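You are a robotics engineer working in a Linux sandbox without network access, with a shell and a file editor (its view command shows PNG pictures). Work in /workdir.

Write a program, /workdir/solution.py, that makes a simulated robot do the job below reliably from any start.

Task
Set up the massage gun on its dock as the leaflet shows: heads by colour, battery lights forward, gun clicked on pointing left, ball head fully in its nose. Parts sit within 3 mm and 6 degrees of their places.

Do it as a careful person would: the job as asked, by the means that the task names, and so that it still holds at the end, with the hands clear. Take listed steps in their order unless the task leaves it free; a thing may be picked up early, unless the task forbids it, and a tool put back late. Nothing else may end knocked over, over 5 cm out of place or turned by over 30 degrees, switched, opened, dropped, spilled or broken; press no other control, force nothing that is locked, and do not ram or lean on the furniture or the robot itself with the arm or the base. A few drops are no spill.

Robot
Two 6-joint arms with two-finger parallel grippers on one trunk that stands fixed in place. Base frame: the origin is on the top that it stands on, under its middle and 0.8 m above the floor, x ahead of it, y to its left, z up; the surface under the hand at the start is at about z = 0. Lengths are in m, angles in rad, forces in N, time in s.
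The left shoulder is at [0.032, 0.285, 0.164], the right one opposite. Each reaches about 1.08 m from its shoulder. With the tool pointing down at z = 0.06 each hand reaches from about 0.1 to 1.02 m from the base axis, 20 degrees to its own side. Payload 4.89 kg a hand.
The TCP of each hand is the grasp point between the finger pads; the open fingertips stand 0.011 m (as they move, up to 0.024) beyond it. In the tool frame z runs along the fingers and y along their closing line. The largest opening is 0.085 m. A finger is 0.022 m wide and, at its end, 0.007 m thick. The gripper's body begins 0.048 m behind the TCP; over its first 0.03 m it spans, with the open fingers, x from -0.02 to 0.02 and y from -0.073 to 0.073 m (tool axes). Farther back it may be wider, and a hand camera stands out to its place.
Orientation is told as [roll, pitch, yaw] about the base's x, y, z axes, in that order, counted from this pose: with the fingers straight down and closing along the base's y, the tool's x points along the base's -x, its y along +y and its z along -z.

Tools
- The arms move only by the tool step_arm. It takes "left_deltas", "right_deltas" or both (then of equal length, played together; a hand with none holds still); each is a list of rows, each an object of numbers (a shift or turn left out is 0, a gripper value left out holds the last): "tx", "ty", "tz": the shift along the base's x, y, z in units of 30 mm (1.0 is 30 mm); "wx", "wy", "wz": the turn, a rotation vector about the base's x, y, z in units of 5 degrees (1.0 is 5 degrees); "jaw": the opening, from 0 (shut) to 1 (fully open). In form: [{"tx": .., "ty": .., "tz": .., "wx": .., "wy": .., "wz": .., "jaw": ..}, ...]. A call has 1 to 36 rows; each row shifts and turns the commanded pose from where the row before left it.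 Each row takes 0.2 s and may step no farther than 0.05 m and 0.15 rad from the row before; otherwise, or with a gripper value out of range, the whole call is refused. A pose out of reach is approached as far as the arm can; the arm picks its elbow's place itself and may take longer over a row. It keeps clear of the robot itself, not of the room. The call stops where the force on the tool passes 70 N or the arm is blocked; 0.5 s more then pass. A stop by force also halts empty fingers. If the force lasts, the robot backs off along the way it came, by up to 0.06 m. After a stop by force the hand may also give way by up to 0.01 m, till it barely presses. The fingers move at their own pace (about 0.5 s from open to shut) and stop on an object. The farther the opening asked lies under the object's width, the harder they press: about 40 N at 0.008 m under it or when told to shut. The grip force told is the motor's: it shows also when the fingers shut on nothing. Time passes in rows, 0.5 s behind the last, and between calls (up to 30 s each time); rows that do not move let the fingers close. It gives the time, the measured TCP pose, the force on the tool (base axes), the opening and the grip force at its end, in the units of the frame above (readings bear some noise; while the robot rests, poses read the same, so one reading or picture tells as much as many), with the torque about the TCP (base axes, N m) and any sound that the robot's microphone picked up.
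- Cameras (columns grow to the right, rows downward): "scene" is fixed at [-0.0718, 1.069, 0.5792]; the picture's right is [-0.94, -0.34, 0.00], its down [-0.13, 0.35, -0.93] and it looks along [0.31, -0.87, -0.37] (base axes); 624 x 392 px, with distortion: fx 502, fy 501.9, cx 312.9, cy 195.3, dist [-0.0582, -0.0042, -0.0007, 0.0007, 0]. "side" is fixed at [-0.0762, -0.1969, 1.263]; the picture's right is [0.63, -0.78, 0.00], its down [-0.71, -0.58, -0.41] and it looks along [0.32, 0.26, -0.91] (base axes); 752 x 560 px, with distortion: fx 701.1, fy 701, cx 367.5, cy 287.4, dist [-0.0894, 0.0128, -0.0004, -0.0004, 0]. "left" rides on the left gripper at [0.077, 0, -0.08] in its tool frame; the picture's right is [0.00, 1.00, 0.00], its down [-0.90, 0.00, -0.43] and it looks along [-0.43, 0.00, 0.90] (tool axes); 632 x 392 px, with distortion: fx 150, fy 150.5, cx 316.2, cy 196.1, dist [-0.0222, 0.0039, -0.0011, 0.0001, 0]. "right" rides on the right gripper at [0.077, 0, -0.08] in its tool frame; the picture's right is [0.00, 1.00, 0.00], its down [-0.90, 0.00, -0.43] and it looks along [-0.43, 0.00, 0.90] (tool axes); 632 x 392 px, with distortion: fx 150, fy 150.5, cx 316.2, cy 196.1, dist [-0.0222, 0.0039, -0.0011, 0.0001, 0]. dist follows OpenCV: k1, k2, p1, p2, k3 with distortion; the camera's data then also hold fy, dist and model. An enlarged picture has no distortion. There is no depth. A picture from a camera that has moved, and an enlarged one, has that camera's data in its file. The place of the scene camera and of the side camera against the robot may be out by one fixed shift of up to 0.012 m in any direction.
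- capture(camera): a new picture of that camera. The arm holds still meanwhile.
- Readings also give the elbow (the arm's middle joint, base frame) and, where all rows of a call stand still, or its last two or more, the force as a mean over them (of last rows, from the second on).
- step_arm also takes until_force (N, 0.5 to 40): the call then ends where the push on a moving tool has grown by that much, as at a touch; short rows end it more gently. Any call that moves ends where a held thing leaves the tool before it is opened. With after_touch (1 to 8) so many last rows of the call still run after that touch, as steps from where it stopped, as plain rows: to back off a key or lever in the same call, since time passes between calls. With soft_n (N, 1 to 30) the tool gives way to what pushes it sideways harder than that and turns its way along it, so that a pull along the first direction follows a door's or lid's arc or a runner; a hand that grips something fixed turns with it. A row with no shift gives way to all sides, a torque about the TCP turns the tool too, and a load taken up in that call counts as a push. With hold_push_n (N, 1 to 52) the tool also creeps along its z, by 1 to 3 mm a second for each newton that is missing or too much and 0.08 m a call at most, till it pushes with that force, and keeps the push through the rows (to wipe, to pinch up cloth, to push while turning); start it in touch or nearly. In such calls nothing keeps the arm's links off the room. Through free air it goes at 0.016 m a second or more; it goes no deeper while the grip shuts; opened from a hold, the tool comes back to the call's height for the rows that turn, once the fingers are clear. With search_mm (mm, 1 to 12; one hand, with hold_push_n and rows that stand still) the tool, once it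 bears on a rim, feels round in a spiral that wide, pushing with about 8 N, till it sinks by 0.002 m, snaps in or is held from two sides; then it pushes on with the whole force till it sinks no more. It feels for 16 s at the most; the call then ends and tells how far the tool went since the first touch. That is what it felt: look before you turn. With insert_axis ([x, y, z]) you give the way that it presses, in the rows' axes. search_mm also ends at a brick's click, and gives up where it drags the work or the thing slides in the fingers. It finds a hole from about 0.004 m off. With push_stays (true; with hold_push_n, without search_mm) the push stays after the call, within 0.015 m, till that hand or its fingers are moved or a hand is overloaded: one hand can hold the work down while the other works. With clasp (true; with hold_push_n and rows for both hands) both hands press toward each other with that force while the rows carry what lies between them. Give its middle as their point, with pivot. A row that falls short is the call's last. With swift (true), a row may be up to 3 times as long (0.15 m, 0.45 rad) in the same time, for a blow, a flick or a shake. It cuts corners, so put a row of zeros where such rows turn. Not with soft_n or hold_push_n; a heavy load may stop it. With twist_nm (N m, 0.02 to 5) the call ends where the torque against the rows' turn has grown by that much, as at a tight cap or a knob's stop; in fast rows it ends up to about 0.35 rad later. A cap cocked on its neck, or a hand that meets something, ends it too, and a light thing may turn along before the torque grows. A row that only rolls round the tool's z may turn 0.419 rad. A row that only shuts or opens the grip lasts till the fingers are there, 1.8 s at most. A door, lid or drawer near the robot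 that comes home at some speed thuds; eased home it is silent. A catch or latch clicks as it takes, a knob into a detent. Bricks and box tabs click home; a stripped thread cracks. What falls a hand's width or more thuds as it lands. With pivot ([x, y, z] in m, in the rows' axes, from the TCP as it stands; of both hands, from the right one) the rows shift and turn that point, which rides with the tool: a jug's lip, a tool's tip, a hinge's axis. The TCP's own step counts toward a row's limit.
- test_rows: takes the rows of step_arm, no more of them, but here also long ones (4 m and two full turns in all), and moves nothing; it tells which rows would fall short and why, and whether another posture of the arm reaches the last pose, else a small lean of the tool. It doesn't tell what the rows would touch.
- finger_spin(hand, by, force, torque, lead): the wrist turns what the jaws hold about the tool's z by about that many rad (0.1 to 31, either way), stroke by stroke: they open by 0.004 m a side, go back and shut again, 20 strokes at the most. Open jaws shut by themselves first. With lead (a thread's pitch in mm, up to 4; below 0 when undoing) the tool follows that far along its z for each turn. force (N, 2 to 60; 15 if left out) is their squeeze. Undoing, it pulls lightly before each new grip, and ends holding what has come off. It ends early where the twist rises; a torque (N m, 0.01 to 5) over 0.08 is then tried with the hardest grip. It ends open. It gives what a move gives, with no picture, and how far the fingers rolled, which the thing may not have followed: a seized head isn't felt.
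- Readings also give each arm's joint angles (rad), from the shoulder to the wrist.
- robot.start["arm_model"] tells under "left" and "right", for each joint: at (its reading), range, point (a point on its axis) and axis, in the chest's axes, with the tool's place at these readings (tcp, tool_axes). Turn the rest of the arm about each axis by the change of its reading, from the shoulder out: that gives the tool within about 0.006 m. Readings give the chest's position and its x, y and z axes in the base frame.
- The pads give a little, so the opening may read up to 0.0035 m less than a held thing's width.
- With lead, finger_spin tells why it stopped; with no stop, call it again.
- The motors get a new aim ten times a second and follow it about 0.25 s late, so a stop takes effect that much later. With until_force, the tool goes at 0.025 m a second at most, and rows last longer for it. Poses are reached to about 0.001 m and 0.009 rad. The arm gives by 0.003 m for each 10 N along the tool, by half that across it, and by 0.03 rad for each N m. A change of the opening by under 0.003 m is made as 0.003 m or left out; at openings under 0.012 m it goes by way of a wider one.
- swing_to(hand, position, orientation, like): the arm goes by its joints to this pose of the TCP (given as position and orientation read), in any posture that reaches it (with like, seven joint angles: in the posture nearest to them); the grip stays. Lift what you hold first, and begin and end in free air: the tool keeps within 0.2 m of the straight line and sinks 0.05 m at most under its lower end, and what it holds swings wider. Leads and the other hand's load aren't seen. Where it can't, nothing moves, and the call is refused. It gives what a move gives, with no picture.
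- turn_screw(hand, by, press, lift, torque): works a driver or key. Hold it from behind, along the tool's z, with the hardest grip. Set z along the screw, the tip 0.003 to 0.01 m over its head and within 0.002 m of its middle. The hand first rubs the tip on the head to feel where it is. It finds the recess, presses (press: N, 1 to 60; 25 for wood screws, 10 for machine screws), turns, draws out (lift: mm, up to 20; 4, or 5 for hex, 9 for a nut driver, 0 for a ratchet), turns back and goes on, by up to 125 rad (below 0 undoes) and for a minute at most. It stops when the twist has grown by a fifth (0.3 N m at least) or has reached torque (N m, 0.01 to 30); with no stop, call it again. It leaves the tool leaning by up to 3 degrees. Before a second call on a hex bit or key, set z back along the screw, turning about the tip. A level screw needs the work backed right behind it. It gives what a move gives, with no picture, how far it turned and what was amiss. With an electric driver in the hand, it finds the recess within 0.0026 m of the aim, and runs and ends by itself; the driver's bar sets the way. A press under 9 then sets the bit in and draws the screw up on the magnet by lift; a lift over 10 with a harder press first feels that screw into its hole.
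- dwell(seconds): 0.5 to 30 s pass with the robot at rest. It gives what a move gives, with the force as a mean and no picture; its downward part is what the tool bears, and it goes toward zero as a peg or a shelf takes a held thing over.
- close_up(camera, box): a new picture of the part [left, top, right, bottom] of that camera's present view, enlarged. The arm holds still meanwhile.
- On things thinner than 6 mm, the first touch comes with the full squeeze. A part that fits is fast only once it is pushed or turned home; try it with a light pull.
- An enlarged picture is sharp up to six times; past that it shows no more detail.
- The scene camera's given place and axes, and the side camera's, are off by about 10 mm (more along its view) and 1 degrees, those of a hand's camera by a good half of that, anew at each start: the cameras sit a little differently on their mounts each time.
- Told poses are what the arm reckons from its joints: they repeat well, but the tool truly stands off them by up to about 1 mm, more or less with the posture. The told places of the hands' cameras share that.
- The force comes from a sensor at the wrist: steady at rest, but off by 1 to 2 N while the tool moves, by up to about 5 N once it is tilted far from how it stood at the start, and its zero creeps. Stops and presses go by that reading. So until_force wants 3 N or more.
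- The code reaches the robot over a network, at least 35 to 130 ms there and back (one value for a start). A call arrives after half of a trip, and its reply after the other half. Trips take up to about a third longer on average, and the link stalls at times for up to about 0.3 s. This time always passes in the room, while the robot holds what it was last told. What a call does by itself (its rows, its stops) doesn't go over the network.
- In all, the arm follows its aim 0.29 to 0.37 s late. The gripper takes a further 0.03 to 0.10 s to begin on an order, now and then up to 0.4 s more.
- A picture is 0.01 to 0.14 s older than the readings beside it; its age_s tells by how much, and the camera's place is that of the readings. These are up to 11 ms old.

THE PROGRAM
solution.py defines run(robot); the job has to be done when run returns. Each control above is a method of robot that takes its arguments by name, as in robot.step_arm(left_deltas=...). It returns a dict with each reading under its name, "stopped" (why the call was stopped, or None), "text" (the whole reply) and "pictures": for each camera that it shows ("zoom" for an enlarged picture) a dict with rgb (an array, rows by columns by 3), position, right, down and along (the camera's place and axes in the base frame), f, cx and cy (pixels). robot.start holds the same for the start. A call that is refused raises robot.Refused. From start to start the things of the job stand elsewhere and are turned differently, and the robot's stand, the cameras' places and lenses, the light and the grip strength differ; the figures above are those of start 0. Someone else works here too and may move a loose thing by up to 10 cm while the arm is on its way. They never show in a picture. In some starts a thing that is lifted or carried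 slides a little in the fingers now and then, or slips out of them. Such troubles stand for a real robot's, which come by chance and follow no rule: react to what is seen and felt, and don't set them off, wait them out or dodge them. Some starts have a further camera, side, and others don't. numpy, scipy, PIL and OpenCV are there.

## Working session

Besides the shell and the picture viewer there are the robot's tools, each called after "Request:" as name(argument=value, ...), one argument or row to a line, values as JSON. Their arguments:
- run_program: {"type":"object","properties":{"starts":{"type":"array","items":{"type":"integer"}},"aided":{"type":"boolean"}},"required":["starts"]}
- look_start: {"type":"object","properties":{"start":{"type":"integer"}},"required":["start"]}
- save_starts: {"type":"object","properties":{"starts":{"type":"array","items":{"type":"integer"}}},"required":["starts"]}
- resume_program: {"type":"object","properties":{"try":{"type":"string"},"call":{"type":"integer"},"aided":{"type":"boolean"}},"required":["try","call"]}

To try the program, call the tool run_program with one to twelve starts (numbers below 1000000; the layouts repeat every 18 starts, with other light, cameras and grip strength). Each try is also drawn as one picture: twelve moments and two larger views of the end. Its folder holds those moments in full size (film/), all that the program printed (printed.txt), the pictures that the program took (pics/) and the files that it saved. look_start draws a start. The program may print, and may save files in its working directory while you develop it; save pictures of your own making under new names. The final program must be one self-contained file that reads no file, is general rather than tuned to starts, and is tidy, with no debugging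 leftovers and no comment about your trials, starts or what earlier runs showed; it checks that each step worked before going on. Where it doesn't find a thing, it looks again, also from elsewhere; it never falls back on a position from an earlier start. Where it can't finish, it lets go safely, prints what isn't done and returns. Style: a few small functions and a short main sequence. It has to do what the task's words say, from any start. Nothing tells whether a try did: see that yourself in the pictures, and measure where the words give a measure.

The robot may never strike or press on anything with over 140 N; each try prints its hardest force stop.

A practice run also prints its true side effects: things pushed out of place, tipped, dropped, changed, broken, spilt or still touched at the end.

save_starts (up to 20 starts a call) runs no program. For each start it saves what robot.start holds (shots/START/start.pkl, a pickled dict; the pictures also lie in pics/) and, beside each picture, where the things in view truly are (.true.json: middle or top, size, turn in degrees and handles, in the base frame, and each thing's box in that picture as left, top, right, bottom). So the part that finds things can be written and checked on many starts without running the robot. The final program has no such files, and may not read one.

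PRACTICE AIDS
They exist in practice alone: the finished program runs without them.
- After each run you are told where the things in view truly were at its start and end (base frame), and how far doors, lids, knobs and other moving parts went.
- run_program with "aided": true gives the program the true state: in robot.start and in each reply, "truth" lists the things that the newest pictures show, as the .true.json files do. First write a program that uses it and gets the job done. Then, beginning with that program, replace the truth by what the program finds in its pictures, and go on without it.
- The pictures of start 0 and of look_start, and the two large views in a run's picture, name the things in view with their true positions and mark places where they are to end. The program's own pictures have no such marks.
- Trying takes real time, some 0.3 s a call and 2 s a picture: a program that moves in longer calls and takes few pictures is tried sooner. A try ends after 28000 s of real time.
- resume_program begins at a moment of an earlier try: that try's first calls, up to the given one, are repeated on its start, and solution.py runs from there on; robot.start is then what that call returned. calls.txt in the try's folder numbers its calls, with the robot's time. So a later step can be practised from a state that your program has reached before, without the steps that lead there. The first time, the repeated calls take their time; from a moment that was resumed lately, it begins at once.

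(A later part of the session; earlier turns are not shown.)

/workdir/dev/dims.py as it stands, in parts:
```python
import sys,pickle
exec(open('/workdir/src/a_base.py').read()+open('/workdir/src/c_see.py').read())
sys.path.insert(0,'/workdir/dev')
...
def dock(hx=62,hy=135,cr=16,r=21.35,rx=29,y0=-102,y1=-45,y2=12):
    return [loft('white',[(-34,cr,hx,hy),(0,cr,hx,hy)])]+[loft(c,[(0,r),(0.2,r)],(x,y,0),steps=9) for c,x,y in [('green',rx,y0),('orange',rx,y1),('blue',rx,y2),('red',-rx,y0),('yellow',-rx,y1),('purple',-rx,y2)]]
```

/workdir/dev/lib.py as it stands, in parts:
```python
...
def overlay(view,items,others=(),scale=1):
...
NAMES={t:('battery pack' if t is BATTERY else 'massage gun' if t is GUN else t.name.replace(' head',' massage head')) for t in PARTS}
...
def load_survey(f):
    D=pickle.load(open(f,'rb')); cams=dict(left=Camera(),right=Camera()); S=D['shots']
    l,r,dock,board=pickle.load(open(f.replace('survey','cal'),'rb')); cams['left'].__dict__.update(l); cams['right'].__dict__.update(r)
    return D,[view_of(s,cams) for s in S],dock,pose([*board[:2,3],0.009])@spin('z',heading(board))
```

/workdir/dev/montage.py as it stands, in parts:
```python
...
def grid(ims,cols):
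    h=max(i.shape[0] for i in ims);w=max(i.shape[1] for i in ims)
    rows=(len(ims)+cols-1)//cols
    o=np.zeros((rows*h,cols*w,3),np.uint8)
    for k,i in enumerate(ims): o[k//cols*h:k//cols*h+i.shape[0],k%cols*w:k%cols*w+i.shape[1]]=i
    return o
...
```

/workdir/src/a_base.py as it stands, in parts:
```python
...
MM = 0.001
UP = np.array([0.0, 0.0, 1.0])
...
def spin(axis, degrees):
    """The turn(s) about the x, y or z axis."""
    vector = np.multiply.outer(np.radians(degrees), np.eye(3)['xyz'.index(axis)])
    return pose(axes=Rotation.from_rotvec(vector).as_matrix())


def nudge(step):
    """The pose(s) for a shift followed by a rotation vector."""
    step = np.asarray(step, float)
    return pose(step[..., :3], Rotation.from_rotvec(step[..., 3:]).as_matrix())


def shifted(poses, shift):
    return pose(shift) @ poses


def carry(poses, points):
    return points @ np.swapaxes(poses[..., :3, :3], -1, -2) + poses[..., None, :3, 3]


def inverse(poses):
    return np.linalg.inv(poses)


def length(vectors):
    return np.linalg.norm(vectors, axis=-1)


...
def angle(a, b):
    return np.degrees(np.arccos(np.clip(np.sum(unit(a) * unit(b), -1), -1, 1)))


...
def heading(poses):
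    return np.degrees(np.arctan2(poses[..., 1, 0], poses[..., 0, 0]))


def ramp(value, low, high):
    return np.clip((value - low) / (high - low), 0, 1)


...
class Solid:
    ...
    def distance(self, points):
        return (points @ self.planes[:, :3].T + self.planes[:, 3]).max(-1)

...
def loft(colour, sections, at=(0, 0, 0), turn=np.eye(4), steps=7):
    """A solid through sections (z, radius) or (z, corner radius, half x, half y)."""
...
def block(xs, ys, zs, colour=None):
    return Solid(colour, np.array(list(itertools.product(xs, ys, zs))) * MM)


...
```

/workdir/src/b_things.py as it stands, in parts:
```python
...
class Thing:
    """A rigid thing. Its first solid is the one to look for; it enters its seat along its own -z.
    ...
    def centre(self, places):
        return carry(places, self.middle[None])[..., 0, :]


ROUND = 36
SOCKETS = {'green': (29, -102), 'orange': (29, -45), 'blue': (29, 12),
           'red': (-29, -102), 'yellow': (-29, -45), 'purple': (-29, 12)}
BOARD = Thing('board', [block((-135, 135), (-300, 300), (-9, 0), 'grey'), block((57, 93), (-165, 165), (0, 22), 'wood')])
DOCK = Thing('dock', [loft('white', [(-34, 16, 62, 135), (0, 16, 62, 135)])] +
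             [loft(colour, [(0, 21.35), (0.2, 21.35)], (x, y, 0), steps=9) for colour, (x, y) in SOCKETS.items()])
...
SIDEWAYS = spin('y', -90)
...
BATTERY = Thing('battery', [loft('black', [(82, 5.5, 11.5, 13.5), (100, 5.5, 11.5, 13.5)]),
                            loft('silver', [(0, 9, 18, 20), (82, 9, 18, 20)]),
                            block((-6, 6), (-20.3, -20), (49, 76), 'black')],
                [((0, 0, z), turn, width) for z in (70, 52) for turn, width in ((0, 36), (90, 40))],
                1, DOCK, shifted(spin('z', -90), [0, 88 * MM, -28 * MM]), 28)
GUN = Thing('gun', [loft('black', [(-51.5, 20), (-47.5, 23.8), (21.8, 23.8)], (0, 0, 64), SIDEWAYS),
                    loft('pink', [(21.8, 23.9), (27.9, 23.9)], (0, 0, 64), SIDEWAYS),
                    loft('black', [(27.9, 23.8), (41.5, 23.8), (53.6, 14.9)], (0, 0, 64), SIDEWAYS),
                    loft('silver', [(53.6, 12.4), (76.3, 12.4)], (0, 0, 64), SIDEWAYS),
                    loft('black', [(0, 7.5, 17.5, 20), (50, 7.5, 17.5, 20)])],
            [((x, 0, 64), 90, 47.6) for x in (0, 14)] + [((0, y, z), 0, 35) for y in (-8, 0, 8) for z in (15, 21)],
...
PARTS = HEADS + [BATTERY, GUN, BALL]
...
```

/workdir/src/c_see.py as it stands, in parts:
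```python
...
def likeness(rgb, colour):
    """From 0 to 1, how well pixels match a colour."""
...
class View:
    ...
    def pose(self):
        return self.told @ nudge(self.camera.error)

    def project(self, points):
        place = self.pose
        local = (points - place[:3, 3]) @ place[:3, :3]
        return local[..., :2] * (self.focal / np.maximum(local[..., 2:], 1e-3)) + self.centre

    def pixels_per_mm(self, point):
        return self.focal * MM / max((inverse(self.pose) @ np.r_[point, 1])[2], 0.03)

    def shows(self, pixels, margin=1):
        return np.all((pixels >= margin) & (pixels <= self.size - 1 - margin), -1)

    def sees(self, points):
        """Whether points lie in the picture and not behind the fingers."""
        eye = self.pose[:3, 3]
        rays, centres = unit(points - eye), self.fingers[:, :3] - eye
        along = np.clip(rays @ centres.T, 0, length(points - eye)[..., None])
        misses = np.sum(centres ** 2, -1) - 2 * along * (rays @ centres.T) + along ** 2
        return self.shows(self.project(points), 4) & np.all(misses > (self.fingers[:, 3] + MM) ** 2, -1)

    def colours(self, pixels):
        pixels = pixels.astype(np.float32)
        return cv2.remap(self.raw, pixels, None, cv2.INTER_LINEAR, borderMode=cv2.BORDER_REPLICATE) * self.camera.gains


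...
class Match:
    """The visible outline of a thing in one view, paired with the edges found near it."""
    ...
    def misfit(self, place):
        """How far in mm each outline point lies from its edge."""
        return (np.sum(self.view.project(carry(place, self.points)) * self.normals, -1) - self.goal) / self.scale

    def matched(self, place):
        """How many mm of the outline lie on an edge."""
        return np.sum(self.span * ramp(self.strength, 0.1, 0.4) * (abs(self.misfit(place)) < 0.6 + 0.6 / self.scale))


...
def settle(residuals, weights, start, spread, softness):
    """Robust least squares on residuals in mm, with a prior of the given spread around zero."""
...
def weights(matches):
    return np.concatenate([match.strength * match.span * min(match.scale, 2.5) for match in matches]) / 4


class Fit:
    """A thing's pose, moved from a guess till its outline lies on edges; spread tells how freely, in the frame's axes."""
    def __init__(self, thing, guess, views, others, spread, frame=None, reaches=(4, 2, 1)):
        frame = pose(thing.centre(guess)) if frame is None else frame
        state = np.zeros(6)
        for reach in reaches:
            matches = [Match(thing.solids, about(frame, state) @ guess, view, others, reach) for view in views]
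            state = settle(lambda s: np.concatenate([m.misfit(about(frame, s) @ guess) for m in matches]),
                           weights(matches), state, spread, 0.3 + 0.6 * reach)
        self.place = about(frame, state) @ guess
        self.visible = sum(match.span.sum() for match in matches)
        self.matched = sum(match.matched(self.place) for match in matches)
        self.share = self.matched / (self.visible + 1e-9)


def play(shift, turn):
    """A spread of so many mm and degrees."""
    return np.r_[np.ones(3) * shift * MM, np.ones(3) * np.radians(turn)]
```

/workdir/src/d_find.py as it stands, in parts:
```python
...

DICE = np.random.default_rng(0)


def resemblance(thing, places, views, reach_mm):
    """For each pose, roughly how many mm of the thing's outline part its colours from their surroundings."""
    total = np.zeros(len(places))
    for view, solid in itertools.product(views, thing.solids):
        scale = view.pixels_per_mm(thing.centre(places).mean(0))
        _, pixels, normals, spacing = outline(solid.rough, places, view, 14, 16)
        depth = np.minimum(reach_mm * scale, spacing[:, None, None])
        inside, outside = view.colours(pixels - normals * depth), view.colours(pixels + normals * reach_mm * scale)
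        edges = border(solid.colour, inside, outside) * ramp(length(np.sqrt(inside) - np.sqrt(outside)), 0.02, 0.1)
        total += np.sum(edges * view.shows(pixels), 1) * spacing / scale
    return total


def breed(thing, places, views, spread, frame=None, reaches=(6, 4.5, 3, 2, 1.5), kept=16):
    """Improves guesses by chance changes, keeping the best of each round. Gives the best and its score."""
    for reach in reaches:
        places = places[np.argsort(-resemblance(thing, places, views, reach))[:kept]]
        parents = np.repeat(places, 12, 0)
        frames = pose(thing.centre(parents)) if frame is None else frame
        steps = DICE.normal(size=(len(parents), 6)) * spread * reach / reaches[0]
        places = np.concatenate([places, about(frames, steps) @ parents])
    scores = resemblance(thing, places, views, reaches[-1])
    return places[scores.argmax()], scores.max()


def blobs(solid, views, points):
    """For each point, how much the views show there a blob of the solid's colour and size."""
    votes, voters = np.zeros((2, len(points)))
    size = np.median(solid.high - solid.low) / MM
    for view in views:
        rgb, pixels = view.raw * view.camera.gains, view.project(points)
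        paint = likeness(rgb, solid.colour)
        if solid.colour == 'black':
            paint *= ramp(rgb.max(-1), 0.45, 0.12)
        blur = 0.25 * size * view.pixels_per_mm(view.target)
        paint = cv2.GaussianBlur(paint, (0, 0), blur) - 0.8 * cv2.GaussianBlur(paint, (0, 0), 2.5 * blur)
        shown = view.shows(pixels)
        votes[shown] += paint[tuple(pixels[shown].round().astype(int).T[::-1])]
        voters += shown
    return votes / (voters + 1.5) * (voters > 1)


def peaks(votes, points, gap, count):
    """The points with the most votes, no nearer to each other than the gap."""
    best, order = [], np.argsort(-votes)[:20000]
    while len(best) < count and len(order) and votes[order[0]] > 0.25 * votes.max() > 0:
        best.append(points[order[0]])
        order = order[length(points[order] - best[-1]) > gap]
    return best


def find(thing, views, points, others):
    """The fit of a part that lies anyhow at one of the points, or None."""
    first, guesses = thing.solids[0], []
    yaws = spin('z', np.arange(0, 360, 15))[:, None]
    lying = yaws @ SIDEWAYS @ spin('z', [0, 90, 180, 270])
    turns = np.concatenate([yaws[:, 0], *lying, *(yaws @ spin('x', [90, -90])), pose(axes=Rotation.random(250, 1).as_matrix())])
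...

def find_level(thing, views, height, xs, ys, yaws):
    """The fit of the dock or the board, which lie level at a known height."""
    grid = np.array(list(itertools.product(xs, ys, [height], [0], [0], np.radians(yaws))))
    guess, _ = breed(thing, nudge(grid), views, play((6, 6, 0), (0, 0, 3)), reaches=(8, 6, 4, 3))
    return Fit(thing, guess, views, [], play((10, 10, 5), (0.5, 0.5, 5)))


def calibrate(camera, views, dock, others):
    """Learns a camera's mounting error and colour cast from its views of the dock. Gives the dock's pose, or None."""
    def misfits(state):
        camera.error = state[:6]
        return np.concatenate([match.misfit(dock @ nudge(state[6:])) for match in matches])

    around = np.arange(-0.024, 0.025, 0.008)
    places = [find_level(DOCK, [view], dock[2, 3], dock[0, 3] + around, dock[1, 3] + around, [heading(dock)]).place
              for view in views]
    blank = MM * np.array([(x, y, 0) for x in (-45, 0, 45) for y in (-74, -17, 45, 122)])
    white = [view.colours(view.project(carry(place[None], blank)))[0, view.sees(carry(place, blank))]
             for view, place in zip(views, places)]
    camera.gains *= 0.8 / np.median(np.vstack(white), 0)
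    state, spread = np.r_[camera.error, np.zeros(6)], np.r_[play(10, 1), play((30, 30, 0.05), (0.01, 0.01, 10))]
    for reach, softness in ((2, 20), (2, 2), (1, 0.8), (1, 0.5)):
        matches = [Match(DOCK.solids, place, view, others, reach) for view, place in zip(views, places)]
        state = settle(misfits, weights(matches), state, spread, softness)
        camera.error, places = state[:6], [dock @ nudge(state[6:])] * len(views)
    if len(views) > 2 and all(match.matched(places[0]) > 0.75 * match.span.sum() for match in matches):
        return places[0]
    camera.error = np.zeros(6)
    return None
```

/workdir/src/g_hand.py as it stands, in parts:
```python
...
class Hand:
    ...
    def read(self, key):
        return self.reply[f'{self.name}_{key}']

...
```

```bash
cd /workdir && python3 - <<'E'
s=open('src/d_find.py').read()
i=s.index('def calibrate(')
s=s[:i]+'''def calibrate(camera, views, dock, others):
    """Learns a camera's mounting error and colour cast from its views of the dock. Gives the dock's pose, or None."""
    def misfits(state):
        camera.error = state[:6]
        return np.concatenate([match.misfit(dock @ nudge(state[6:])) for match in matches])

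    around = np.arange(-0.024, 0.025, 0.008)
    fits = {view: find_level(DOCK, [view], dock[2, 3], dock[0, 3] + around, dock[1, 3] + around, [heading(dock)])
            for view in views}
    places = {view: fit.place for view, fit in fits.items() if fit.share > 0.7 and fit.matched > 700}
    if len(places) < 4:
        return None
    blank = MM * np.array([(x, y, 0) for x in (-45, 0, 45) for y in (-74, -17, 45, 122)])
    white = [view.colours(view.project(carry(place[None], blank)))[0, view.sees(carry(place, blank))]
             for view, place in places.items()]
    camera.gains *= 0.8 / np.median(np.vstack(white), 0)
    state, spread = np.r_[camera.error, np.zeros(6)], np.r_[play(10, 1), play((30, 30, 0.05), (0.01, 0.01, 10))]
    for reach, softness in ((2, 20), (2, 2), (1, 0.8), (1, 0.5)):
        matches = [Match(DOCK.solids, place, view, others, reach) for view, place in places.items()]
        state = settle(misfits, weights(matches), state, spread, softness)
        camera.error, found = state[:6], dock @ nudge(state[6:])
        places = dict.fromkeys(places, found)
    if all(match.matched(found) > 0.6 * match.span.sum() for match in matches):
        return found
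    camera.error = np.zeros(6)
    return None

'''
open('src/d_find.py','w').write(s)
E
sed -i 's/len(places) < 4/len(places) < 4/' src/d_find.py; python3 /tmp/t.py 016 2>&1 | sed 's/np.float64//g; s/[()]//g'
```

```text
016_start188 -0.05 dock [ 0.2609 -0.0554  0.0488] 1.0 0.6
   left 7 [-1.  -2.3  4.1] [-0.58  0.62  0.24] [0.83 0.88 0.92] [-0.2 -1.1  0.1] -0.03 [1.0, 0.9, 1.0, 1.0, 0.78, 0.99, 1.0] 0.9
   right 7 [ 5.9  4.4 -6.1] [-0.24 -0.61 -0.31] [0.97 1.02 1.05] [-0.8 -0.1 -0. ] 0.03 [1.0, 0.99, 1.0, 0.99, 0.9, 0.67, 1.0] 0.9
   board [ 0.32   -0.0511  0.0069] 0.0 0.75 0.0
016_start189 -0.05 dock [ 0.2732 -0.0488  0.0479] 1.0 0.5
   left FAIL 7
   right 7 [-0.8 -1.  -7.4] [0.11 0.81 0.41] [0.87 0.92 0.95] [ 0.4 -0.4  0. ] 0.03 [1.0, 0.98, 1.0, 1.0, 0.9, 0.76, 1.0] 0.9
   board [ 0.3285 -0.0479  0.0121] 0.5 0.68 0.0
016_start191 -0.05 dock [ 0.2699 -0.0511  0.0346] 1.0 0.5
   left 7 [-0.5  4.5 -7.1] [ 0.83  0.5  -0.44] [0.91 0.94 0.97] [ 0.3 -0.  -0.1] -0.0 [1.0, 0.9, 1.0, 1.0, 0.96, 1.0, 1.0] 0.9
   right 7 [-2.2  1.   1.3] [-0.05 -0.26  0.11] [1.04 1.06 1.08] [ 0.2 -0.4 -0.1] -0.0 [1.0, 1.0, 1.0, 0.96, 0.89, 0.86, 1.0] 0.9
   board [ 0.3203 -0.0508  0.0079] -0.1 0.76 0.0
016_start192 -0.15 dock [ 0.2557 -0.1472  0.048 ] 1.0 0.5
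   left 7 [ 0.3 -0.4  5.3] [-0.83 -0.31 -0.42] [0.87 0.94 1.02] [-0.5 -0.3 -0.1] -0.0 [1.0, 0.87, 1.0, 0.98, 0.98, 0.99, 1.0] 0.9
   right FAIL 7
   board [ 0.3188 -0.1498  0.0073] 0.1 0.79 0.0
016_start193 0.0 dock [ 0.2658 -0.0001  0.0454] 1.0 0.5
   left 7 [ 1.5 -4.3  0.1] [-0.34 -0.43  0.28] [0.91 0.98 1.03] [-0.5 -0.   0. ] -0.01 [1.0, 0.9, 1.0, 1.0, 0.92, 0.98, 1.0] 0.9
   right 7 [-5.6 -7.7 -1.8] [ 0.32 -0.32 -0.27] [0.88 0.93 0.96] [-0.2  1.3 -0.1] -0.07 [1.0, 0.99, 1.0, 1.0, 0.95, 0.9, 1.0] 0.9
   board [ 0.3196 -0.0012  0.0075] -0.1 0.78 0.0
016_start196 0.0 dock [0.2657 0.0024 0.0473] 1.0 0.5
   left 7 [-0.9 -2.6  4.1] [-0.   -0.13 -0.33] [1.07 1.11 1.14] [ 0.4 -0.4 -0. ] 0.13 [1.0, 0.9, 1.0, 0.99, 0.95, 1.0, 1.0] 0.9
   right 7 [-0.8 -1.2 -0.2] [-0.03 -0.08 -0.25] [0.84 0.89 0.92] [ 1.  -1.2 -0. ] 0.09 [1.0, 0.98, 1.0, 1.0, 0.93, 0.63, 1.0] 0.9
   board [0.3204 0.0003 0.0074] 0.2 0.72 0.0
016_start197 -0.05 dock [ 0.2706 -0.0524  0.0334] 1.0 0.5
   left 7 [  3.2  -2.9 -12.5] [-0.35 -0.08 -0.07] [0.88 0.97 1.03] [-0.   0.1 -0.1] -0.05 [1.0, 0.89, 1.0, 1.0, 0.96, 0.95, 1.0] 0.9
   right 7 [-2.4  6.4  2.1] [-0.44 -0.01 -0.25] [0.87 0.92 0.95] [-0.2  1.3 -0.1] -0.03 [1.0, 0.99, 1.0, 0.96, 0.97, 0.84, 1.0] 0.9
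   board [ 0.321  -0.0506  0.0087] -0.0 0.76 0.0
```

```bash
cd /workdir && python3 - <<'E'
s=open('src/d_find.py').read()
s=s.replace("    if all(match.matched(found) > 0.6 * match.span.sum() for match in matches):","    if sum(match.matched(found) > 0.8 * match.span.sum() for match in matches) >= 4:")
open('src/d_find.py','w').write(s)
E
python3 /tmp/t.py 016 2>&1 | sed 's/np.float64//g; s/[()]//g' | grep -A3 -E "189|192"; cat > /tmp/v.py <<'E'
exec(open('/workdir/dev/lib.py').read())
ims=[]
for n,ks in ((189,(2,7)),(192,(16,18,20,22))):
    D,V,dock,board=load_survey(f'/workdir/runs/016_start{n}/survey.pkl')
    for k in ks: ims.append(overlay(V[k],[(DOCK.solids,dock)]))
cv2.imwrite('/workdir/view/a.png',cv2.resize(grid(ims,3),None,fx=.8,fy=.8,interpolation=cv2.INTER_AREA))
E
python3 /tmp/v.py
```

```text
016_start189 -0.05 dock [ 0.2732 -0.0488  0.0479] 1.0 0.5
   left 7 [-2.1 -6.   2.8] [ 0.35 -0.2   0.51] [0.93 0.97 1.01] [ 0.9  0.1 -0.1] -0.03 [1.0, 0.9, 1.0, 1.0, 0.56, 0.98, 1.0] 0.9
   right 7 [-0.8 -1.  -7.4] [0.11 0.81 0.4 ] [0.87 0.92 0.95] [ 0.3 -0.4 -0. ] 0.03 [1.0, 0.98, 1.0, 1.0, 0.89, 0.77, 1.0] 0.9
   board [ 0.321  -0.0499  0.007 ] -0.0 0.69 0.0
--
016_start192 -0.15 dock [ 0.2557 -0.1472  0.048 ] 1.0 0.5
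   left 7 [ 0.3 -0.4  5.3] [-0.83 -0.31 -0.42] [0.87 0.94 1.02] [-0.5 -0.3 -0.1] -0.0 [1.0, 0.87, 1.0, 0.98, 0.98, 0.99, 1.0] 0.9
   right 7 [-0.7  3.  -4.7] [-0.26  0.21 -0.01] [0.82 0.9  0.98] [-1.4  0.7 -0. ] 0.15 [1.0, 0.99, 0.89, 0.99, 0.4, 0.59, 1.0] 0.9
   board [ 0.3188 -0.1498  0.0073] 0.1 0.79 0.0
```

View /workdir/view/a.png

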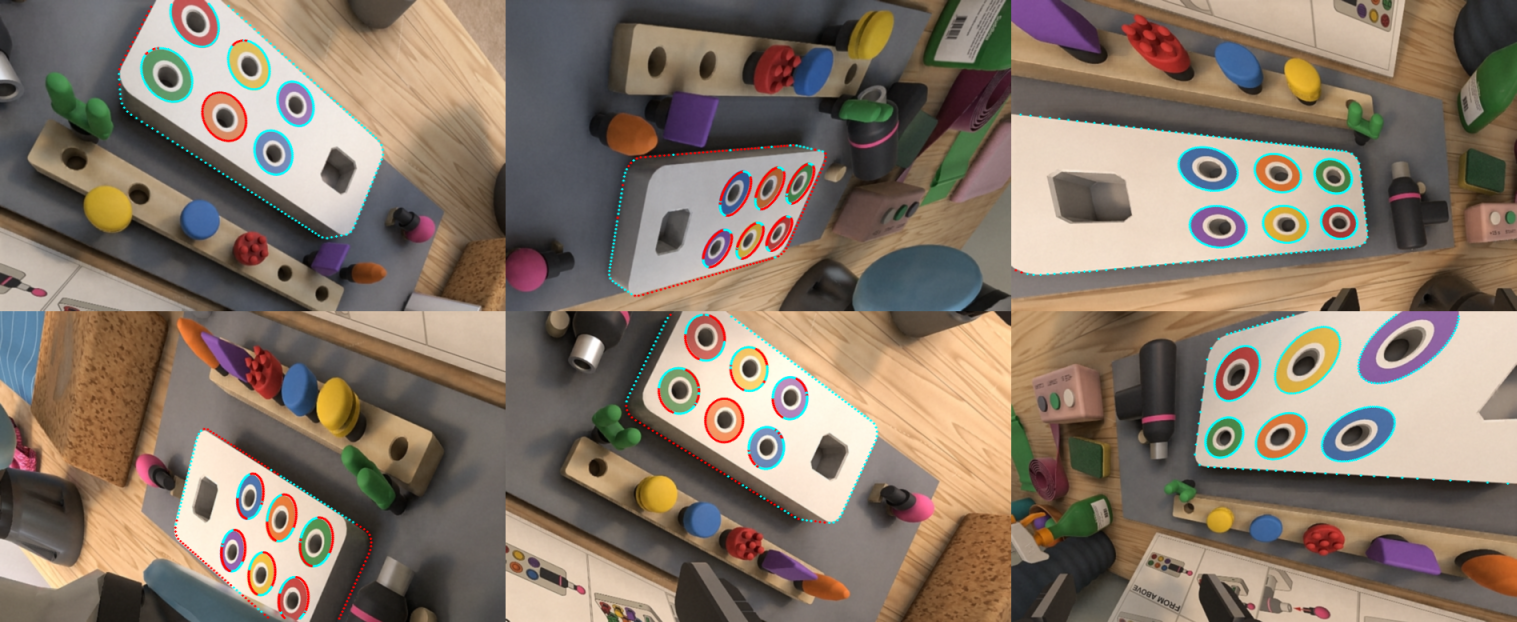

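```bash
cd /workdir && python3 - <<'E'
s=open('src/d_find.py').read()
i=s.index('def blobs('); j=s.index('def find_level(')
s=s[:i]+'''def blobs(solid, views, points):
    """For each point, how much the views show there a patch of the solid's colour and thickness."""
    votes, voters = np.zeros((2, len(points)))
    for view in views:
        rgb, pixels, scale = view.raw * view.camera.gains, view.project(points), view.pixels_per_mm(view.target)
        paint = likeness(rgb, solid.colour)
        if solid.colour == 'black':
            paint *= ramp(rgb.max(-1), 0.45, 0.12)
        blur = 0.3 * min(solid.high - solid.low) / MM * scale
        paint = cv2.GaussianBlur(paint, (0, 0), blur) - cv2.GaussianBlur(paint, (0, 0), 3 * blur)
        paint = np.sqrt(cv2.dilate(paint, np.ones((int(4 * scale) | 1,) * 2)).clip(0))
        shown = view.shows(pixels)
        votes[shown] += paint[tuple(pixels[shown].round().astype(int).T[::-1])]
        voters += shown
    return votes / (voters + 0.7) * (voters > 1)


def peaks(votes, points, gap, count):
    """The points with the most votes, no nearer to each other than the gap."""
    best, order = [], np.argsort(-votes)[:20000]
    while len(best) < count and len(order) and votes[order[0]] > 0.25 * votes.max() > 0:
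        best.append(points[order[0]])
        order = order[length(points[order] - best[-1]) > gap]
    return best


def find(thing, views, points, others):
    pass


'''+s[j:]
open('src/d_find.py','w').write(s)
E
cat >> dev/lib.py <<'E'
def true_pose(th,tr):
    """for gun and battery: upright, or gun on its left side"""
    if th is GUN and tr['tilt']>45: R=spin('z',tr['yaw'])@spin('x',float(__import__('os').environ.get('SG',1))*86)
    else: R=spin('z',tr['yaw'])
    return shifted(R,np.array(tr['centre'])-th.centre(R))
def search_points(dock,board,step=6):
    pts=carry(board,np.mgrid[-200:170:step,-420:420:step,0:110:step].reshape(3,-1).T*MM)
    others=[(s,dock) for s in DOCK.solids[:1]]+[(BOARD.solids[1],board)]
    return pts[np.all([s.distance(carry(inverse(p),pts))>0.006 for s,p in others],0)],others
E
cat > /tmp/g.py <<'E'
exec(open('/workdir/dev/lib.py').read())
for f in sorted(glob.glob('/workdir/runs/016*/survey.pkl'))+glob.glob('/workdir/runs/015*113/survey.pkl'):
    D,V,dock,board=load_survey(f); print(f[14:26],len(V)); V=V[1:]
    pts,others=search_points(dock,board)
    for th,sol in ((BATTERY,0),(GUN,1)):
        tr=D['truth'].get(NAMES[th]); c=carry(true_pose(th,tr),th.solids[sol].middle[None])[0]
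        vt=blobs(th.solids[sol],V,pts); pk=peaks(vt,pts,0.02,40)
        print('  ',th.name,tr['tilt'],tr['yaw'],[(k,(np.round((pk[k]-c)*1000)).astype(int).tolist()) for k in range(len(pk)) if length(pk[k]-c)<0.04][:4])
E
python3 /tmp/g.py
```

```text
016_start188 23
   battery 0 57.0 [(1, [4, 4, -13]), (4, [4, -14, -1]), (25, [-8, 4, 5])]
   gun 86 133.0 [(0, [12, 8, 18]), (2, [-6, -4, 24]), (10, [18, -16, -6]), (11, [18, 8, -6])]
016_start189 23
   battery 23 -100.0 [(2, [6, 11, -1]), (11, [-6, 23, -13])]
   gun 86 -128.0 [(0, [-13, 13, 12]), (1, [5, -5, 24]), (8, [17, -17, 6]), (11, [-19, 1, -6])]
016_start191 23
   battery 0 114.0 [(2, [-4, 3, -7]), (4, [-10, -9, 11]), (20, [14, 9, -19]), (25, [14, 3, 5])]
   gun 86 176.0 [(0, [-1, -12, 18]), (1, [-1, 18, 12]), (8, [-1, 6, 30]), (11, [5, 18, -12])]
016_start192 23
   battery 0 99.0 [(2, [-3, 3, -13]), (6, [-3, -9, 5]), (15, [15, 3, -25]), (28, [15, 3, -1])]
   gun 86 -177.0 [(0, [1, -11, 18]), (1, [-5, 19, 12]), (2, [1, 7, 30]), (6, [1, -23, 0])]
016_start193 23
   battery 0 -125.0 [(1, [4, 6, -13]), (2, [4, -12, -1]), (12, [-8, 6, 5])]
   gun 86 -121.0 [(0, [-15, 12, 12]), (1, [3, 0, 24]), (8, [15, -12, 12]), (17, [-15, 12, -12])]
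016_start196 23
   battery 0 24.0 [(1, [4, 7, -13]), (4, [-2, -11, -1])]
   gun 86 11.0 [(0, [-3, 16, 12]), (1, [3, -14, 18]), (6, [3, 4, 30]), (12, [3, -26, 0])]
016_start197 23
   battery 0 -179.0 [(2, [3, 4, -13]), (10, [3, -8, 5]), (30, [-9, 10, 5])]
   gun 86 118.0 [(0, [10, 6, 24]), (4, [22, 12, 6]), (6, [-8, -6, 24]), (9, [10, -12, 6])]
015_start113 21
   battery 0 151.0 [(1, [5, 0, -13]), (10, [-7, -12, -1]), (36, [5, 12, 5])]
   gun 86 13.0 [(0, [-5, 18, 12]), (1, [1, -12, 18]), (6, [-5, 18, -12]), (9, [-5, 6, 30])]
```

```bash
cd /workdir && python3 - <<'E'
s=open('src/d_find.py').read()
i=s.index('def peaks('); j=s.index('def find_level(')
s=s[:i]+'''def peaks(votes, points, count=6):
    """The middles of the clusters of points with the most votes."""
    order = np.argsort(-votes)[:20000]
    for _ in range(count):
        if len(order) and votes[order[0]] > 0.4 * votes.max() > 0:
            near = length(points[order] - points[order[0]]) < 0.035
            yield np.average(points[order[near]], 0, ramp(votes[order[near]] / votes[order[0]], 0.7, 1))
            order = order[~near]


def polish(thing, guess, views, others):
    """The best fit from a guess and from its quarter turns."""
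    fit = Fit(thing, guess, views, others, play(10, 20))
    turns = {ROUND: [], 5: [24, 48], 2: [90], 1: [90, 180, 270]}[thing.fold]
    twins = [Fit(thing, fit.place @ spin('z', turn), views, others, play(10, 20)) for turn in turns]
    return max([fit] + twins, key=lambda fit: fit.merit)


def find(thing, views, points, others):
    """The fit of a part that lies anyhow at one of the points, or None."""
    fits = []
    for point in peaks(blobs(thing.solids[0], views, points), points):
        near = sorted((view for view in views if view.sees(point[None])[0]), key=lambda view: length(view.target - point))
        guesses = pose(point) @ ATTITUDES @ pose(-thing.solids[0].middle)
        drops = carry(guesses, thing.corners)[..., 2].min(1) - BOARD_TOP
        guesses = np.concatenate([guesses[drops > -0.012], shifted(guesses, -drops[:, None] * UP)[abs(drops) < 0.03]])
        if len(near) > 1 and len(guesses):
            fits.append(polish(thing, breed(thing, guesses, near[:6], play(3, 10)), near[:8], others))
            if fits[-1].merit > 0.55:
                break
    return max(fits, key=lambda fit: fit.merit, default=None)


'''+s[j:]
s=s.replace('''DICE = np.random.default_rng(0)
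''','''DICE = np.random.default_rng(0)
RESTING = np.concatenate([[pose()], SIDEWAYS @ spin('z', [0, 90, 180, 270])])
ATTITUDES = np.concatenate([*(spin('z', np.arange(0, 360, 12))[:, None] @ RESTING), pose(axes=Rotation.random(250, 1).as_matrix())])
''')
s=s.replace('''keeping the best of each round. Gives the best and its score."""''','''keeping the best of each round, and gives the very best."""''')
s=s.replace('''    scores = resemblance(thing, places, views, reaches[-1])
    return places[scores.argmax()], scores.max()
''','''    return places[resemblance(thing, places, views, reaches[-1]).argmax()]
''')
s=s.replace("guess, _ = breed(","guess = breed(")
open('src/d_find.py','w').write(s)
s=open('src/c_see.py').read()
s=s.replace("        self.share = self.matched / (self.visible + 1e-9)\n","        self.share, self.merit = self.matched / (self.visible + 1e-9), self.matched / (self.visible + 100)\n")
open('src/c_see.py','w').write(s)
s=open('src/b_things.py').read()
s=s.replace("ROUND = 36\n","ROUND = 36\nBOARD_TOP, DOCK_TOP = 9 * MM, 43 * MM\n")
s=s.replace('''[loft('black', [(-51.5, 20), (-47.5, 23.8), (21.8, 23.8)], (0, 0, 64), SIDEWAYS),
                    loft('pink', [(21.8, 23.9), (27.9, 23.9)], (0, 0, 64), SIDEWAYS),''','''[loft('pink', [(21.8, 23.9), (27.9, 23.9)], (0, 0, 64), SIDEWAYS),
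                    loft('black', [(-51.5, 20), (-47.5, 23.8), (21.8, 23.8)], (0, 0, 64), SIDEWAYS),''')
open('src/b_things.py','w').write(s)
E
cat > /tmp/f.py <<'E'
exec(open('/workdir/dev/lib.py').read())
names=sys.argv[2].split(',') if len(sys.argv)>2 else None
for f in sorted(glob.glob('/workdir/runs/%s*/survey.pkl'%sys.argv[1])):
    D,V,dock,board=load_survey(f); print(f[14:26],len(V))
    pts,others=search_points(dock,board); res={}
    for th in PARTS:
        if names and th.name.split()[0] not in names: continue
        t=time.time(); fit=find(th,V[1:],pts,others); tr=D['truth'].get(NAMES[th])
        if fit is None: print('  ',th.name,'NONE'); continue
        c=th.centre(fit.place); res[th]=fit.place; others=others+[(s,fit.place) for s in th.solids]
        dy=(heading(fit.place)-tr['yaw']+180/th.fold)%(360/th.fold)-180/th.fold
        print('  %-13s'%th.name,((c-tr['centre'])*1000).round(1),'tilt %.1f/%d'%(angle(fit.place[:3,2],UP),tr['tilt']),'dyaw %.1f'%dy,'share %.2f merit %.2f'%(fit.share,fit.merit),'%.1fs'%(time.time()-t))
    if not names: pickle.dump({k.name:v for k,v in res.items()},open(f.replace('survey','found'),'wb'))
E
export OMP_NUM_THREADS=1; python3 /tmp/f.py 016 battery,gun
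```

```text
016_start188 23
  battery       [-0.4 -0.9 -0.5] tilt 0.2/0 dyaw 179.7 share 0.81 merit 0.78 1.9s
  gun           [ 0.4 -1.2 -0.7] tilt 85.3/86 dyaw -0.2 share 0.60 merit 0.58 1.6s
016_start189 23
  battery       [ 0.3  0.8 -0.6] tilt 22.5/23 dyaw 0.3 share 0.82 merit 0.79 1.9s
  gun           [ 1.2 -0.6 -0.6] tilt 84.1/86 dyaw 0.0 share 0.63 merit 0.62 1.6s
016_start191 23
  battery       [ 0.7  0.1 -0.1] tilt 0.2/0 dyaw 0.9 share 0.77 merit 0.73 2.0s
  gun           [ 0.3 -0.4 -0.7] tilt 85.2/86 dyaw 0.4 share 0.72 merit 0.70 1.7s
016_start192 23
  battery       [-0.7  0.2 -0.4] tilt 0.7/0 dyaw 0.6 share 0.82 merit 0.77 1.8s
  gun           [-0.  -0.5 -0.5] tilt 85.5/86 dyaw 0.5 share 0.63 merit 0.61 1.7s
016_start193 23
  battery       [-18.2 -14.8  64.9] tilt 142.0/0 dyaw -162.6 share 0.33 merit 0.32 4.7s
  gun           [-0.1  2.1 -0.4] tilt 85.4/86 dyaw -0.3 share 0.63 merit 0.61 1.9s
016_start196 23
  battery       [ 0.1  0.  -0.1] tilt 0.1/0 dyaw -178.9 share 0.80 merit 0.77 2.2s
  gun           [ 0.1 -1.6 -0.7] tilt 85.7/86 dyaw 0.1 share 0.64 merit 0.62 1.8s
016_start197 23
  battery       [-22.6  -3.9  70.2] tilt 142.3/0 dyaw -22.0 share 0.35 merit 0.33 4.5s
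  gun           [ 0.8  0.3 -0.9] tilt 85.5/86 dyaw 0.2 share 0.66 merit 0.64 1.7s
```

```bash
cd /workdir && python3 - <<'E'
s=open('src/d_find.py').read()
i=s.index('def polish('); j=s.index('def find_level(')
s=s[:i]+'''def lit(place, views):
    """From 0 to 1, how clearly a view shows the battery's lights where this pose puts them."""
    lamps = carry(place, LIGHTS)
    facing = [view for view in views if angle(-place[:3, 1], view.pose[:3, 3] - lamps[0]) < 78]
    return max((np.mean(likeness(view.colours(view.project(lamps[None])), 'green') * view.sees(lamps)) for view in facing),
               default=0)


def polish(thing, guess, views, others):
    """The best fit from a guess and from those of its turns that look much the same."""
    fit = Fit(thing, guess, views, others, play(10, 20))
    turns = {ROUND: [], 5: [24, 48], 2: [90], 1: [90, 180, 270] if thing is BATTERY else []}[thing.fold]
    twins = [Fit(thing, fit.place @ spin('z', turn), views, others, play(10, 20)) for turn in turns]
    return max([fit] + twins, key=lambda fit: fit.merit + (lit(fit.place, views) if thing is BATTERY else 0))


def guesses(thing, point):
    """Sets of poses with the thing's first solid near the point, and how each may vary: resting on the board, or anyhow."""
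    places = pose(point) @ np.concatenate([RESTING, ANYHOW]) @ pose(-thing.solids[0].middle)
    heights = carry(places, thing.corners)[..., 2].min(1) - BOARD_TOP
    resting = (abs(heights) < 0.025) & (np.arange(len(places)) < len(RESTING))
    return [(shifted(places, -heights[:, None] * UP)[resting], play((4, 4, 1), (0, 0, 8))),
            (places[(heights > -0.02) & (heights < 0.09)], play(3, 10))]


def find(thing, views, points, others):
    """The fit of a part that lies anyhow at one of the points, or None."""
    fits = []
    for point in peaks(blobs(thing.solids[0], views, points), points):
        near = sorted((view for view in views if view.sees(point[None])[0]), key=lambda view: length(view.target - point))
        fits += [polish(thing, breed(thing, places, near[:6], spread), near[:9], others)
                 for places, spread in guesses(thing, point) if len(places) and len(near) > 1]
        if any(fit.merit > 0.55 for fit in fits):
            break
    return max(fits, key=lambda fit: fit.merit, default=None)


'''+s[j:]
i=s.index('RESTING ='); j=s.index('def resemblance')
s=s[:i]+'''RESTING = np.concatenate(spin('z', np.arange(0, 360, 12))[:, None] @ [pose(), *SIDEWAYS @ spin('z', [0, 90, 180, 270])])
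ANYHOW = pose(axes=Rotation.random(400, random_state=0).as_matrix())


'''+s[j:]
open('src/d_find.py','w').write(s)
s=open('src/b_things.py').read()
s=s.replace('''(82, 9, 18, 20)]),
                            block((-6, 6), (-20.3, -20), (49, 76), 'black')],''','''(82, 9, 18, 20)])],''')
s=s.replace("GUN = Thing(","LIGHTS = MM * np.array([(x, -20.3, z) for x in (-1, 0, 1) for z in range(53, 74)])\nGUN = Thing(")
open('src/b_things.py','w').write(s)
E
sed -i "s/'%.1fs'%(time.time()-t))/'%.1fs'%(time.time()-t),'lit %.2f'%lit(fit.place,V) if th is BATTERY else '')/" /tmp/f.py
export OMP_NUM_THREADS=1; (python3 /tmp/f.py 016_start1[89][8913] > /tmp/o1 &  python3 /tmp/f.py 016_start19[267] > /tmp/o2; wait); cat /tmp/o1 /tmp/o2
```

```text
016_start188 23
  fork head     [-0.5  0.  -0.8] tilt 0.6/0 dyaw 0.3 share 0.70 merit 0.66 3.1s 
  bullet head   [-0.2 -1.   0.1] tilt 0.4/0 dyaw -1.2 share 0.86 merit 0.81 1.3s 
  flat head     [-0.3 -0.3  0.1] tilt 0.4/0 dyaw -1.9 share 0.86 merit 0.80 1.2s 
  spiked head   [-0.2 -0.4 -0.4] tilt 0.8/0 dyaw 2.7 share 0.85 merit 0.79 4.5s 
  cushion head  [-0.2 -0.5  0.2] tilt 1.6/0 dyaw -2.6 share 0.88 merit 0.82 1.4s 
  wedge head    [-0.3 -0.3  0.3] tilt 1.4/0 dyaw 0.1 share 0.68 merit 0.63 1.8s 
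  battery       [-0.3 -1.  -0.4] tilt 0.2/0 dyaw -0.2 share 0.84 merit 0.81 3.8s lit 1.00
  gun           [ 0.4 -1.3 -0.7] tilt 85.4/86 dyaw -0.3 share 0.63 merit 0.61 2.0s 
  ball head     [-0.2 -1.  -0.1] tilt 90.1/90 dyaw -2.5 share 0.88 merit 0.83 1.9s 
016_start189 23
  fork head     [ 1.  -0.3 -0.4] tilt 2.2/1 dyaw -0.6 share 0.75 merit 0.72 3.5s 
  bullet head   [ 0.8  0.3 -0.8] tilt 0.6/0 dyaw 1.7 share 0.87 merit 0.81 1.5s 
  flat head     [ 0.8  0.6 -0.7] tilt 0.2/0 dyaw -2.5 share 0.91 merit 0.85 1.4s 
  spiked head   [ 0.5  0.8 -1.2] tilt 1.8/0 dyaw -0.9 share 0.89 merit 0.83 5.2s 
  cushion head  [ 0.3  0.5 -0.9] tilt 2.5/1 dyaw -2.0 share 0.87 merit 0.82 1.6s 
  wedge head    [ 1.   0.4 -0.9] tilt 0.5/0 dyaw 1.6 share 0.84 merit 0.80 2.0s 
  battery       [ 0.5  0.7 -0.5] tilt 22.6/23 dyaw -0.7 share 0.90 merit 0.86 3.6s lit 0.98
  gun           [ 1.2 -0.5 -0.7] tilt 84.1/86 dyaw 0.1 share 0.67 merit 0.65 2.0s 
  ball head     [ 0.6  0.5 -0.6] tilt 89.6/90 dyaw 0.3 share 0.86 merit 0.82 1.8s 
016_start191 23
  fork head     [ 0.1  0.1 -1.9] tilt 0.7/0 dyaw -0.6 share 0.72 merit 0.68 2.0s 
  bullet head   [-0.1  0.  -0.8] tilt 1.0/1 dyaw 0.8 share 0.78 merit 0.73 1.5s 
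  flat head     [ 0.2  0.4 -0.5] tilt 0.1/0 dyaw 2.0 share 0.94 merit 0.87 1.4s 
  spiked head   [ 0.2  0.5 -1. ] tilt 1.0/0 dyaw 1.5 share 0.93 merit 0.86 4.9s 
  cushion head  [ 0.2  0.3 -0.7] tilt 0.3/0 dyaw -1.1 share 0.96 merit 0.90 1.5s 
  wedge head    [ 0.3  0.4 -0.2] tilt 3.4/0 dyaw 1.1 share 0.76 merit 0.71 1.9s 
  battery       [ 0.6  0.1 -0.1] tilt 0.2/0 dyaw 0.8 share 0.79 merit 0.76 3.4s lit 0.00
  gun           [ 0.3 -0.4 -0.7] tilt 85.2/86 dyaw 0.4 share 0.72 merit 0.70 2.0s 
  ball head     [ 0.2  0.1 -0. ] tilt 89.4/90 dyaw 0.1 share 0.92 merit 0.87 1.9s 
016_start193 23
  fork head     [-0.3  1.3 -0.6] tilt 0.8/0 dyaw -0.3 share 0.70 merit 0.66 2.1s 
  bullet head   [-0.7  0.1 -0.3] tilt 0.8/0 dyaw -3.2 share 0.81 merit 0.76 1.5s 
  flat head     [-0.5  0.5 -0.3] tilt 0.8/0 dyaw 1.5 share 0.91 merit 0.84 1.4s 
  spiked head   [-1.   0.2 -0.9] tilt 1.2/0 dyaw 0.0 share 0.82 merit 0.76 4.7s 
  cushion head  [-0.3  0.8 -0.4] tilt 1.1/0 dyaw -3.4 share 0.90 merit 0.84 1.6s 
  wedge head    [-0.4  0.7 -0.2] tilt 0.9/0 dyaw -0.3 share 0.73 merit 0.68 1.9s 
  battery       [-0.7  0.1 -0.2] tilt 0.1/0 dyaw -0.8 share 0.84 merit 0.81 4.1s lit 1.00
  gun           [ 0.   2.1 -0.5] tilt 85.3/86 dyaw -0.3 share 0.64 merit 0.62 2.0s 
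  ball head     [-0.3  0.3  0.1] tilt 89.5/90 dyaw 1.1 share 0.86 merit 0.82 1.9s 
016_start192 23
  fork head     [-0.7  0.5 -0.3] tilt 0.9/0 dyaw 0.7 share 0.73 merit 0.70 1.9s 
  bullet head   [-0.7 -0.5 -0.4] tilt 0.5/0 dyaw -4.3 share 0.88 merit 0.80 1.3s 
  flat head     [-0.5  0.1 -1. ] tilt 1.0/0 dyaw -2.6 share 0.88 merit 0.81 1.1s 
  spiked head   [-0.5  0.8 -1.2] tilt 1.5/0 dyaw 0.6 share 0.85 merit 0.78 4.2s 
  cushion head  [-0.2  0.  -0.7] tilt 1.6/0 dyaw -1.3 share 0.87 merit 0.81 1.5s 
  wedge head    [-0.5  0.6 -0.2] tilt 1.4/0 dyaw -0.6 share 0.71 merit 0.66 1.8s 
  battery       [-0.3  0.3 -0.3] tilt 0.2/0 dyaw 0.9 share 0.86 merit 0.81 3.3s lit 0.00
  gun           [-0.1 -0.4 -0.3] tilt 85.1/86 dyaw 0.5 share 0.64 merit 0.63 2.0s 
  ball head     [-0.7  0.  -0. ] tilt 89.9/90 dyaw 0.3 share 0.83 merit 0.79 1.9s 
016_start196 23
  fork head     [ 0.5 -0.  -1.5] tilt 1.2/0 dyaw 0.3 share 0.73 merit 0.69 2.2s 
  bullet head   [ 0.1 -0.5 -0.5] tilt 0.6/0 dyaw -2.7 share 0.87 merit 0.80 1.6s 
  flat head     [ 0.5  0.3 -0.5] tilt 0.2/0 dyaw -4.1 share 0.90 merit 0.83 1.5s 
  spiked head   [ 0.4  0.4 -0.8] tilt 0.5/0 dyaw 1.6 share 0.91 merit 0.84 5.1s 
  cushion head  [ 0.8  0.3 -0.4] tilt 0.3/0 dyaw -3.8 share 0.90 merit 0.84 1.6s 
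  wedge head    [ 0.2 -0.1 -0.3] tilt 1.4/0 dyaw 1.3 share 0.73 merit 0.69 2.0s 
  battery       [ 0.2 -0.1 -0.1] tilt 0.1/0 dyaw 1.0 share 0.86 merit 0.83 3.9s lit 0.96
  gun           [ 0.1 -1.6 -0.8] tilt 85.8/86 dyaw 0.1 share 0.63 merit 0.62 2.0s 
  ball head     [ 0.  -0.3 -0.1] tilt 89.5/90 dyaw -3.2 share 0.80 merit 0.76 1.8s 
016_start197 23
  fork head     [-0.6  1.6 -1. ] tilt 0.7/0 dyaw -0.5 share 0.68 merit 0.64 3.0s 
  bullet head   [ 0.1  0.1 -0.3] tilt 0.6/0 dyaw -4.5 share 0.85 merit 0.80 1.4s 
  flat head     [-0.   0.5 -0.4] tilt 0.6/0 dyaw -1.6 share 0.89 merit 0.83 1.4s 
  spiked head   [ 0.1  0.8 -0.7] tilt 1.1/0 dyaw 2.0 share 0.89 merit 0.83 5.0s 
  cushion head  [-0.1  0.7 -0.5] tilt 0.5/0 dyaw 0.0 share 0.95 merit 0.89 1.6s 
  wedge head    [ 0.2  0.1 -0.4] tilt 0.9/0 dyaw -0.6 share 0.72 merit 0.68 1.9s 
  battery       [ 0.1  0.2 -0. ] tilt 0.1/0 dyaw -1.4 share 0.83 merit 0.80 3.6s lit 0.98
  gun           [ 0.7  0.3 -0.8] tilt 85.4/86 dyaw 0.2 share 0.68 merit 0.66 1.7s 
  ball head     [0.1 0.5 0.1] tilt 89.5/90 dyaw 0.6 share 0.91 merit 0.86 1.8s 
```

```bash
cd /workdir && python3 - <<'E'
s=open('src/d_find.py').read()
i=s.index('def lit('); j=s.index('def polish(')
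s=s[:i]+'''def lit(place, views):
    """From 0 to 1, how clearly the battery's lights show where this pose puts them; a half if no view faces that side."""
    lamps = carry(place, LIGHTS)
    facing = [view for view in views if angle(-place[:3, 1], view.pose[:3, 3] - lamps[0]) < 78 and view.sees(lamps).all()]
    return max((likeness(view.colours(view.project(lamps[None])), 'green').mean() for view in facing), default=0.5)


'''+s[j:]
open('src/d_find.py','w').write(s)
E
cat > /tmp/v.py <<'E'
exec(open('/workdir/dev/lib.py').read())
S=pickle.load(open(glob.glob('/workdir/runs/008*/shots.pkl')[0],'rb'))
print(type(S),len(S)); 
s=S[0] if isinstance(S,list) else S
print(s.keys() if isinstance(s,dict) else [type(x) for x in s])
print([x['tag'] if isinstance(x,dict) else x[0] for x in S])
E
python3 /tmp/v.py; sed -n 1,60p dev/dims.py | cut -c1-200
```

```text
<class 'list'> 30
dict_keys(['hand', 'tag', 'box', 'pos', 'ori', 'width', 'pic', 'truth'])
['dock', 'dock', 'dock', 'dock', 'dock', 'dock', 'bullet', 'bullet', 'bullet', 'bullet_own', 'wedge', 'wedge', 'wedge', 'wedge_own', 'spiked', 'spiked', 'spiked', 'spiked_own', 'flat', 'flat', 'flat', 'flat_own', 'cushion', 'cushion', 'cushion', 'cushion_own', 'fork', 'fork', 'fork', 'fork_own']
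import sys,pickle
exec(open('/workdir/src/a_base.py').read()+open('/workdir/src/c_see.py').read())
sys.path.insert(0,'/workdir/dev')
from montage import grid
def overlay(view,items,others=(),crop=None):
    im=(view.raw[...,::-1]*255).astype(np.uint8).copy()
    for solids,place in items:
        m=Match(solids,place,view,others,0.8)
        uv=view.project(carry(place,m.points)); ok=(m.strength>0.25)&(abs(m.misfit(place))<0.6+0.6/m.scale)
        for p,o in zip(uv,ok): cv2.circle(im,tuple((p*16).astype(int)),14,(255,255,0) if o else (0,0,255),-1,cv2.LINE_AA,4)
    return im
def fitdims(make,d0,place,views,others=(),free_view=0.0004,spread=(0.003,)*3+(0.03,)*3,reaches=(2.5,1.5,1,0.6,0.6),dspread=2.0):
    """joint fit of dims (mm) and pose; each view gets its own small shift"""
    d0=np.array(d0,float); nd=len(d0); nv=len(views)
    x=np.zeros(nd+6+3*nv); sp=np.r_[np.full(nd,dspread),spread,np.full(3*nv,free_view)]
    P=lambda x,k: shifted(place@nudge(x[nd:nd+6]),x[nd+6+3*k:nd+9+3*k])
    for reach in reaches:
        sol=make(*(d0+x[:nd])); M=[Match(sol,P(x,k),v,others,reach) for k,v in enumerate(views)]
        # sensitivity of outline to dims through support function
        def support(sols,k,m,own):
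            pl=P(x,k); out=np.zeros(len(m.points))
            for i,s in enumerate(sols):
                h=(m.view.project(carry(pl,s.corners))@m.normals.T).max(0); out[own==i]=h[own==i]
            return out/m.scale
        owns=[np.argmin([abs(s.distance(m.points)) for s in sol],0) for m in M]
        owns=[np.argmin([abs((m.view.project(carry(P(x,k),s.corners))@m.normals.T).max(0)-np.sum(m.view.project(carry(P(x,k),m.points))*m.normals,-1))/m.scale+100*abs(s.distance(m.points)) for s in so
        base=np.concatenate([support(sol,k,m,owns[k]) for k,m in enumerate(M)]); J=[]
        for i in range(nd):
            d=d0+x[:nd]; d[i]+=0.2; s2=make(*d); J.append((np.concatenate([support(s2,k,m,owns[k]) for k,m in enumerate(M)])-base)/0.2)
        J=np.array(J).T.reshape(len(base),nd); x0=x.copy()
        w=np.concatenate([m.strength*m.span for m in M])*4
        res=lambda y:np.concatenate([m.misfit(P(y,k)) for k,m in enumerate(M)])+J@(y[:nd]-x0[:nd])
        x=settle(res,w,x,sp,0.2+0.6*reach)
    r=res(x); sol=make(*(d0+x[:nd]))
    print('dims',(d0+x[:nd]).round(2).tolist(),'pos',(place@nudge(x[nd:nd+6]))[:3,3].round(4),'rot',np.degrees(x[nd+3:nd+6]).round(1),'med',np.median(abs(r)).round(3))
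    return [overlay(v,[(sol,P(x,k))],others) for k,v in enumerate(views)]
def calibrate(dock,place,views,cam):
    x=np.zeros(10); x[:6]=cam.error
    for reach in (8,4,2,1,1):
        P=lambda x: place@nudge([x[6],x[7],x[8],0,0,x[9]])
        cam.error=x[:6]; M=[Match(dock,P(x),v,(),reach) for v in views]
        def res(y):
            cam.error=y[:6]; return np.concatenate([m.misfit(P(y)) for m in M])
        x=settle(res,np.concatenate([m.strength*m.span for m in M])/4,x,np.array([.01]*3+[.02]*3+[.01,.01,.0003,.1]),0.3+0.7*reach)
    print('cam',(x[:3]*1000).round(2),np.degrees(x[3:6]).round(2),'dock',(x[6:9]*1000).round(2),np.degrees(x[9]).round(2),'med',np.median(abs(res(x))).round(3))
    return P(x)
def dock(hx=62,hy=135,cr=16,r=21.35,rx=29,y0=-102,y1=-45,y2=12):
    return [loft('white',[(-34,cr,hx,hy),(0,cr,hx,hy)])]+[loft(c,[(0,r),(0.2,r)],(x,y,0),steps=9) for c,x,y in [('green',rx,y0),('orange',rx,y1),('blue',rx,y2),('red',-rx,y0),('yellow',-rx,y1),('purpl
```

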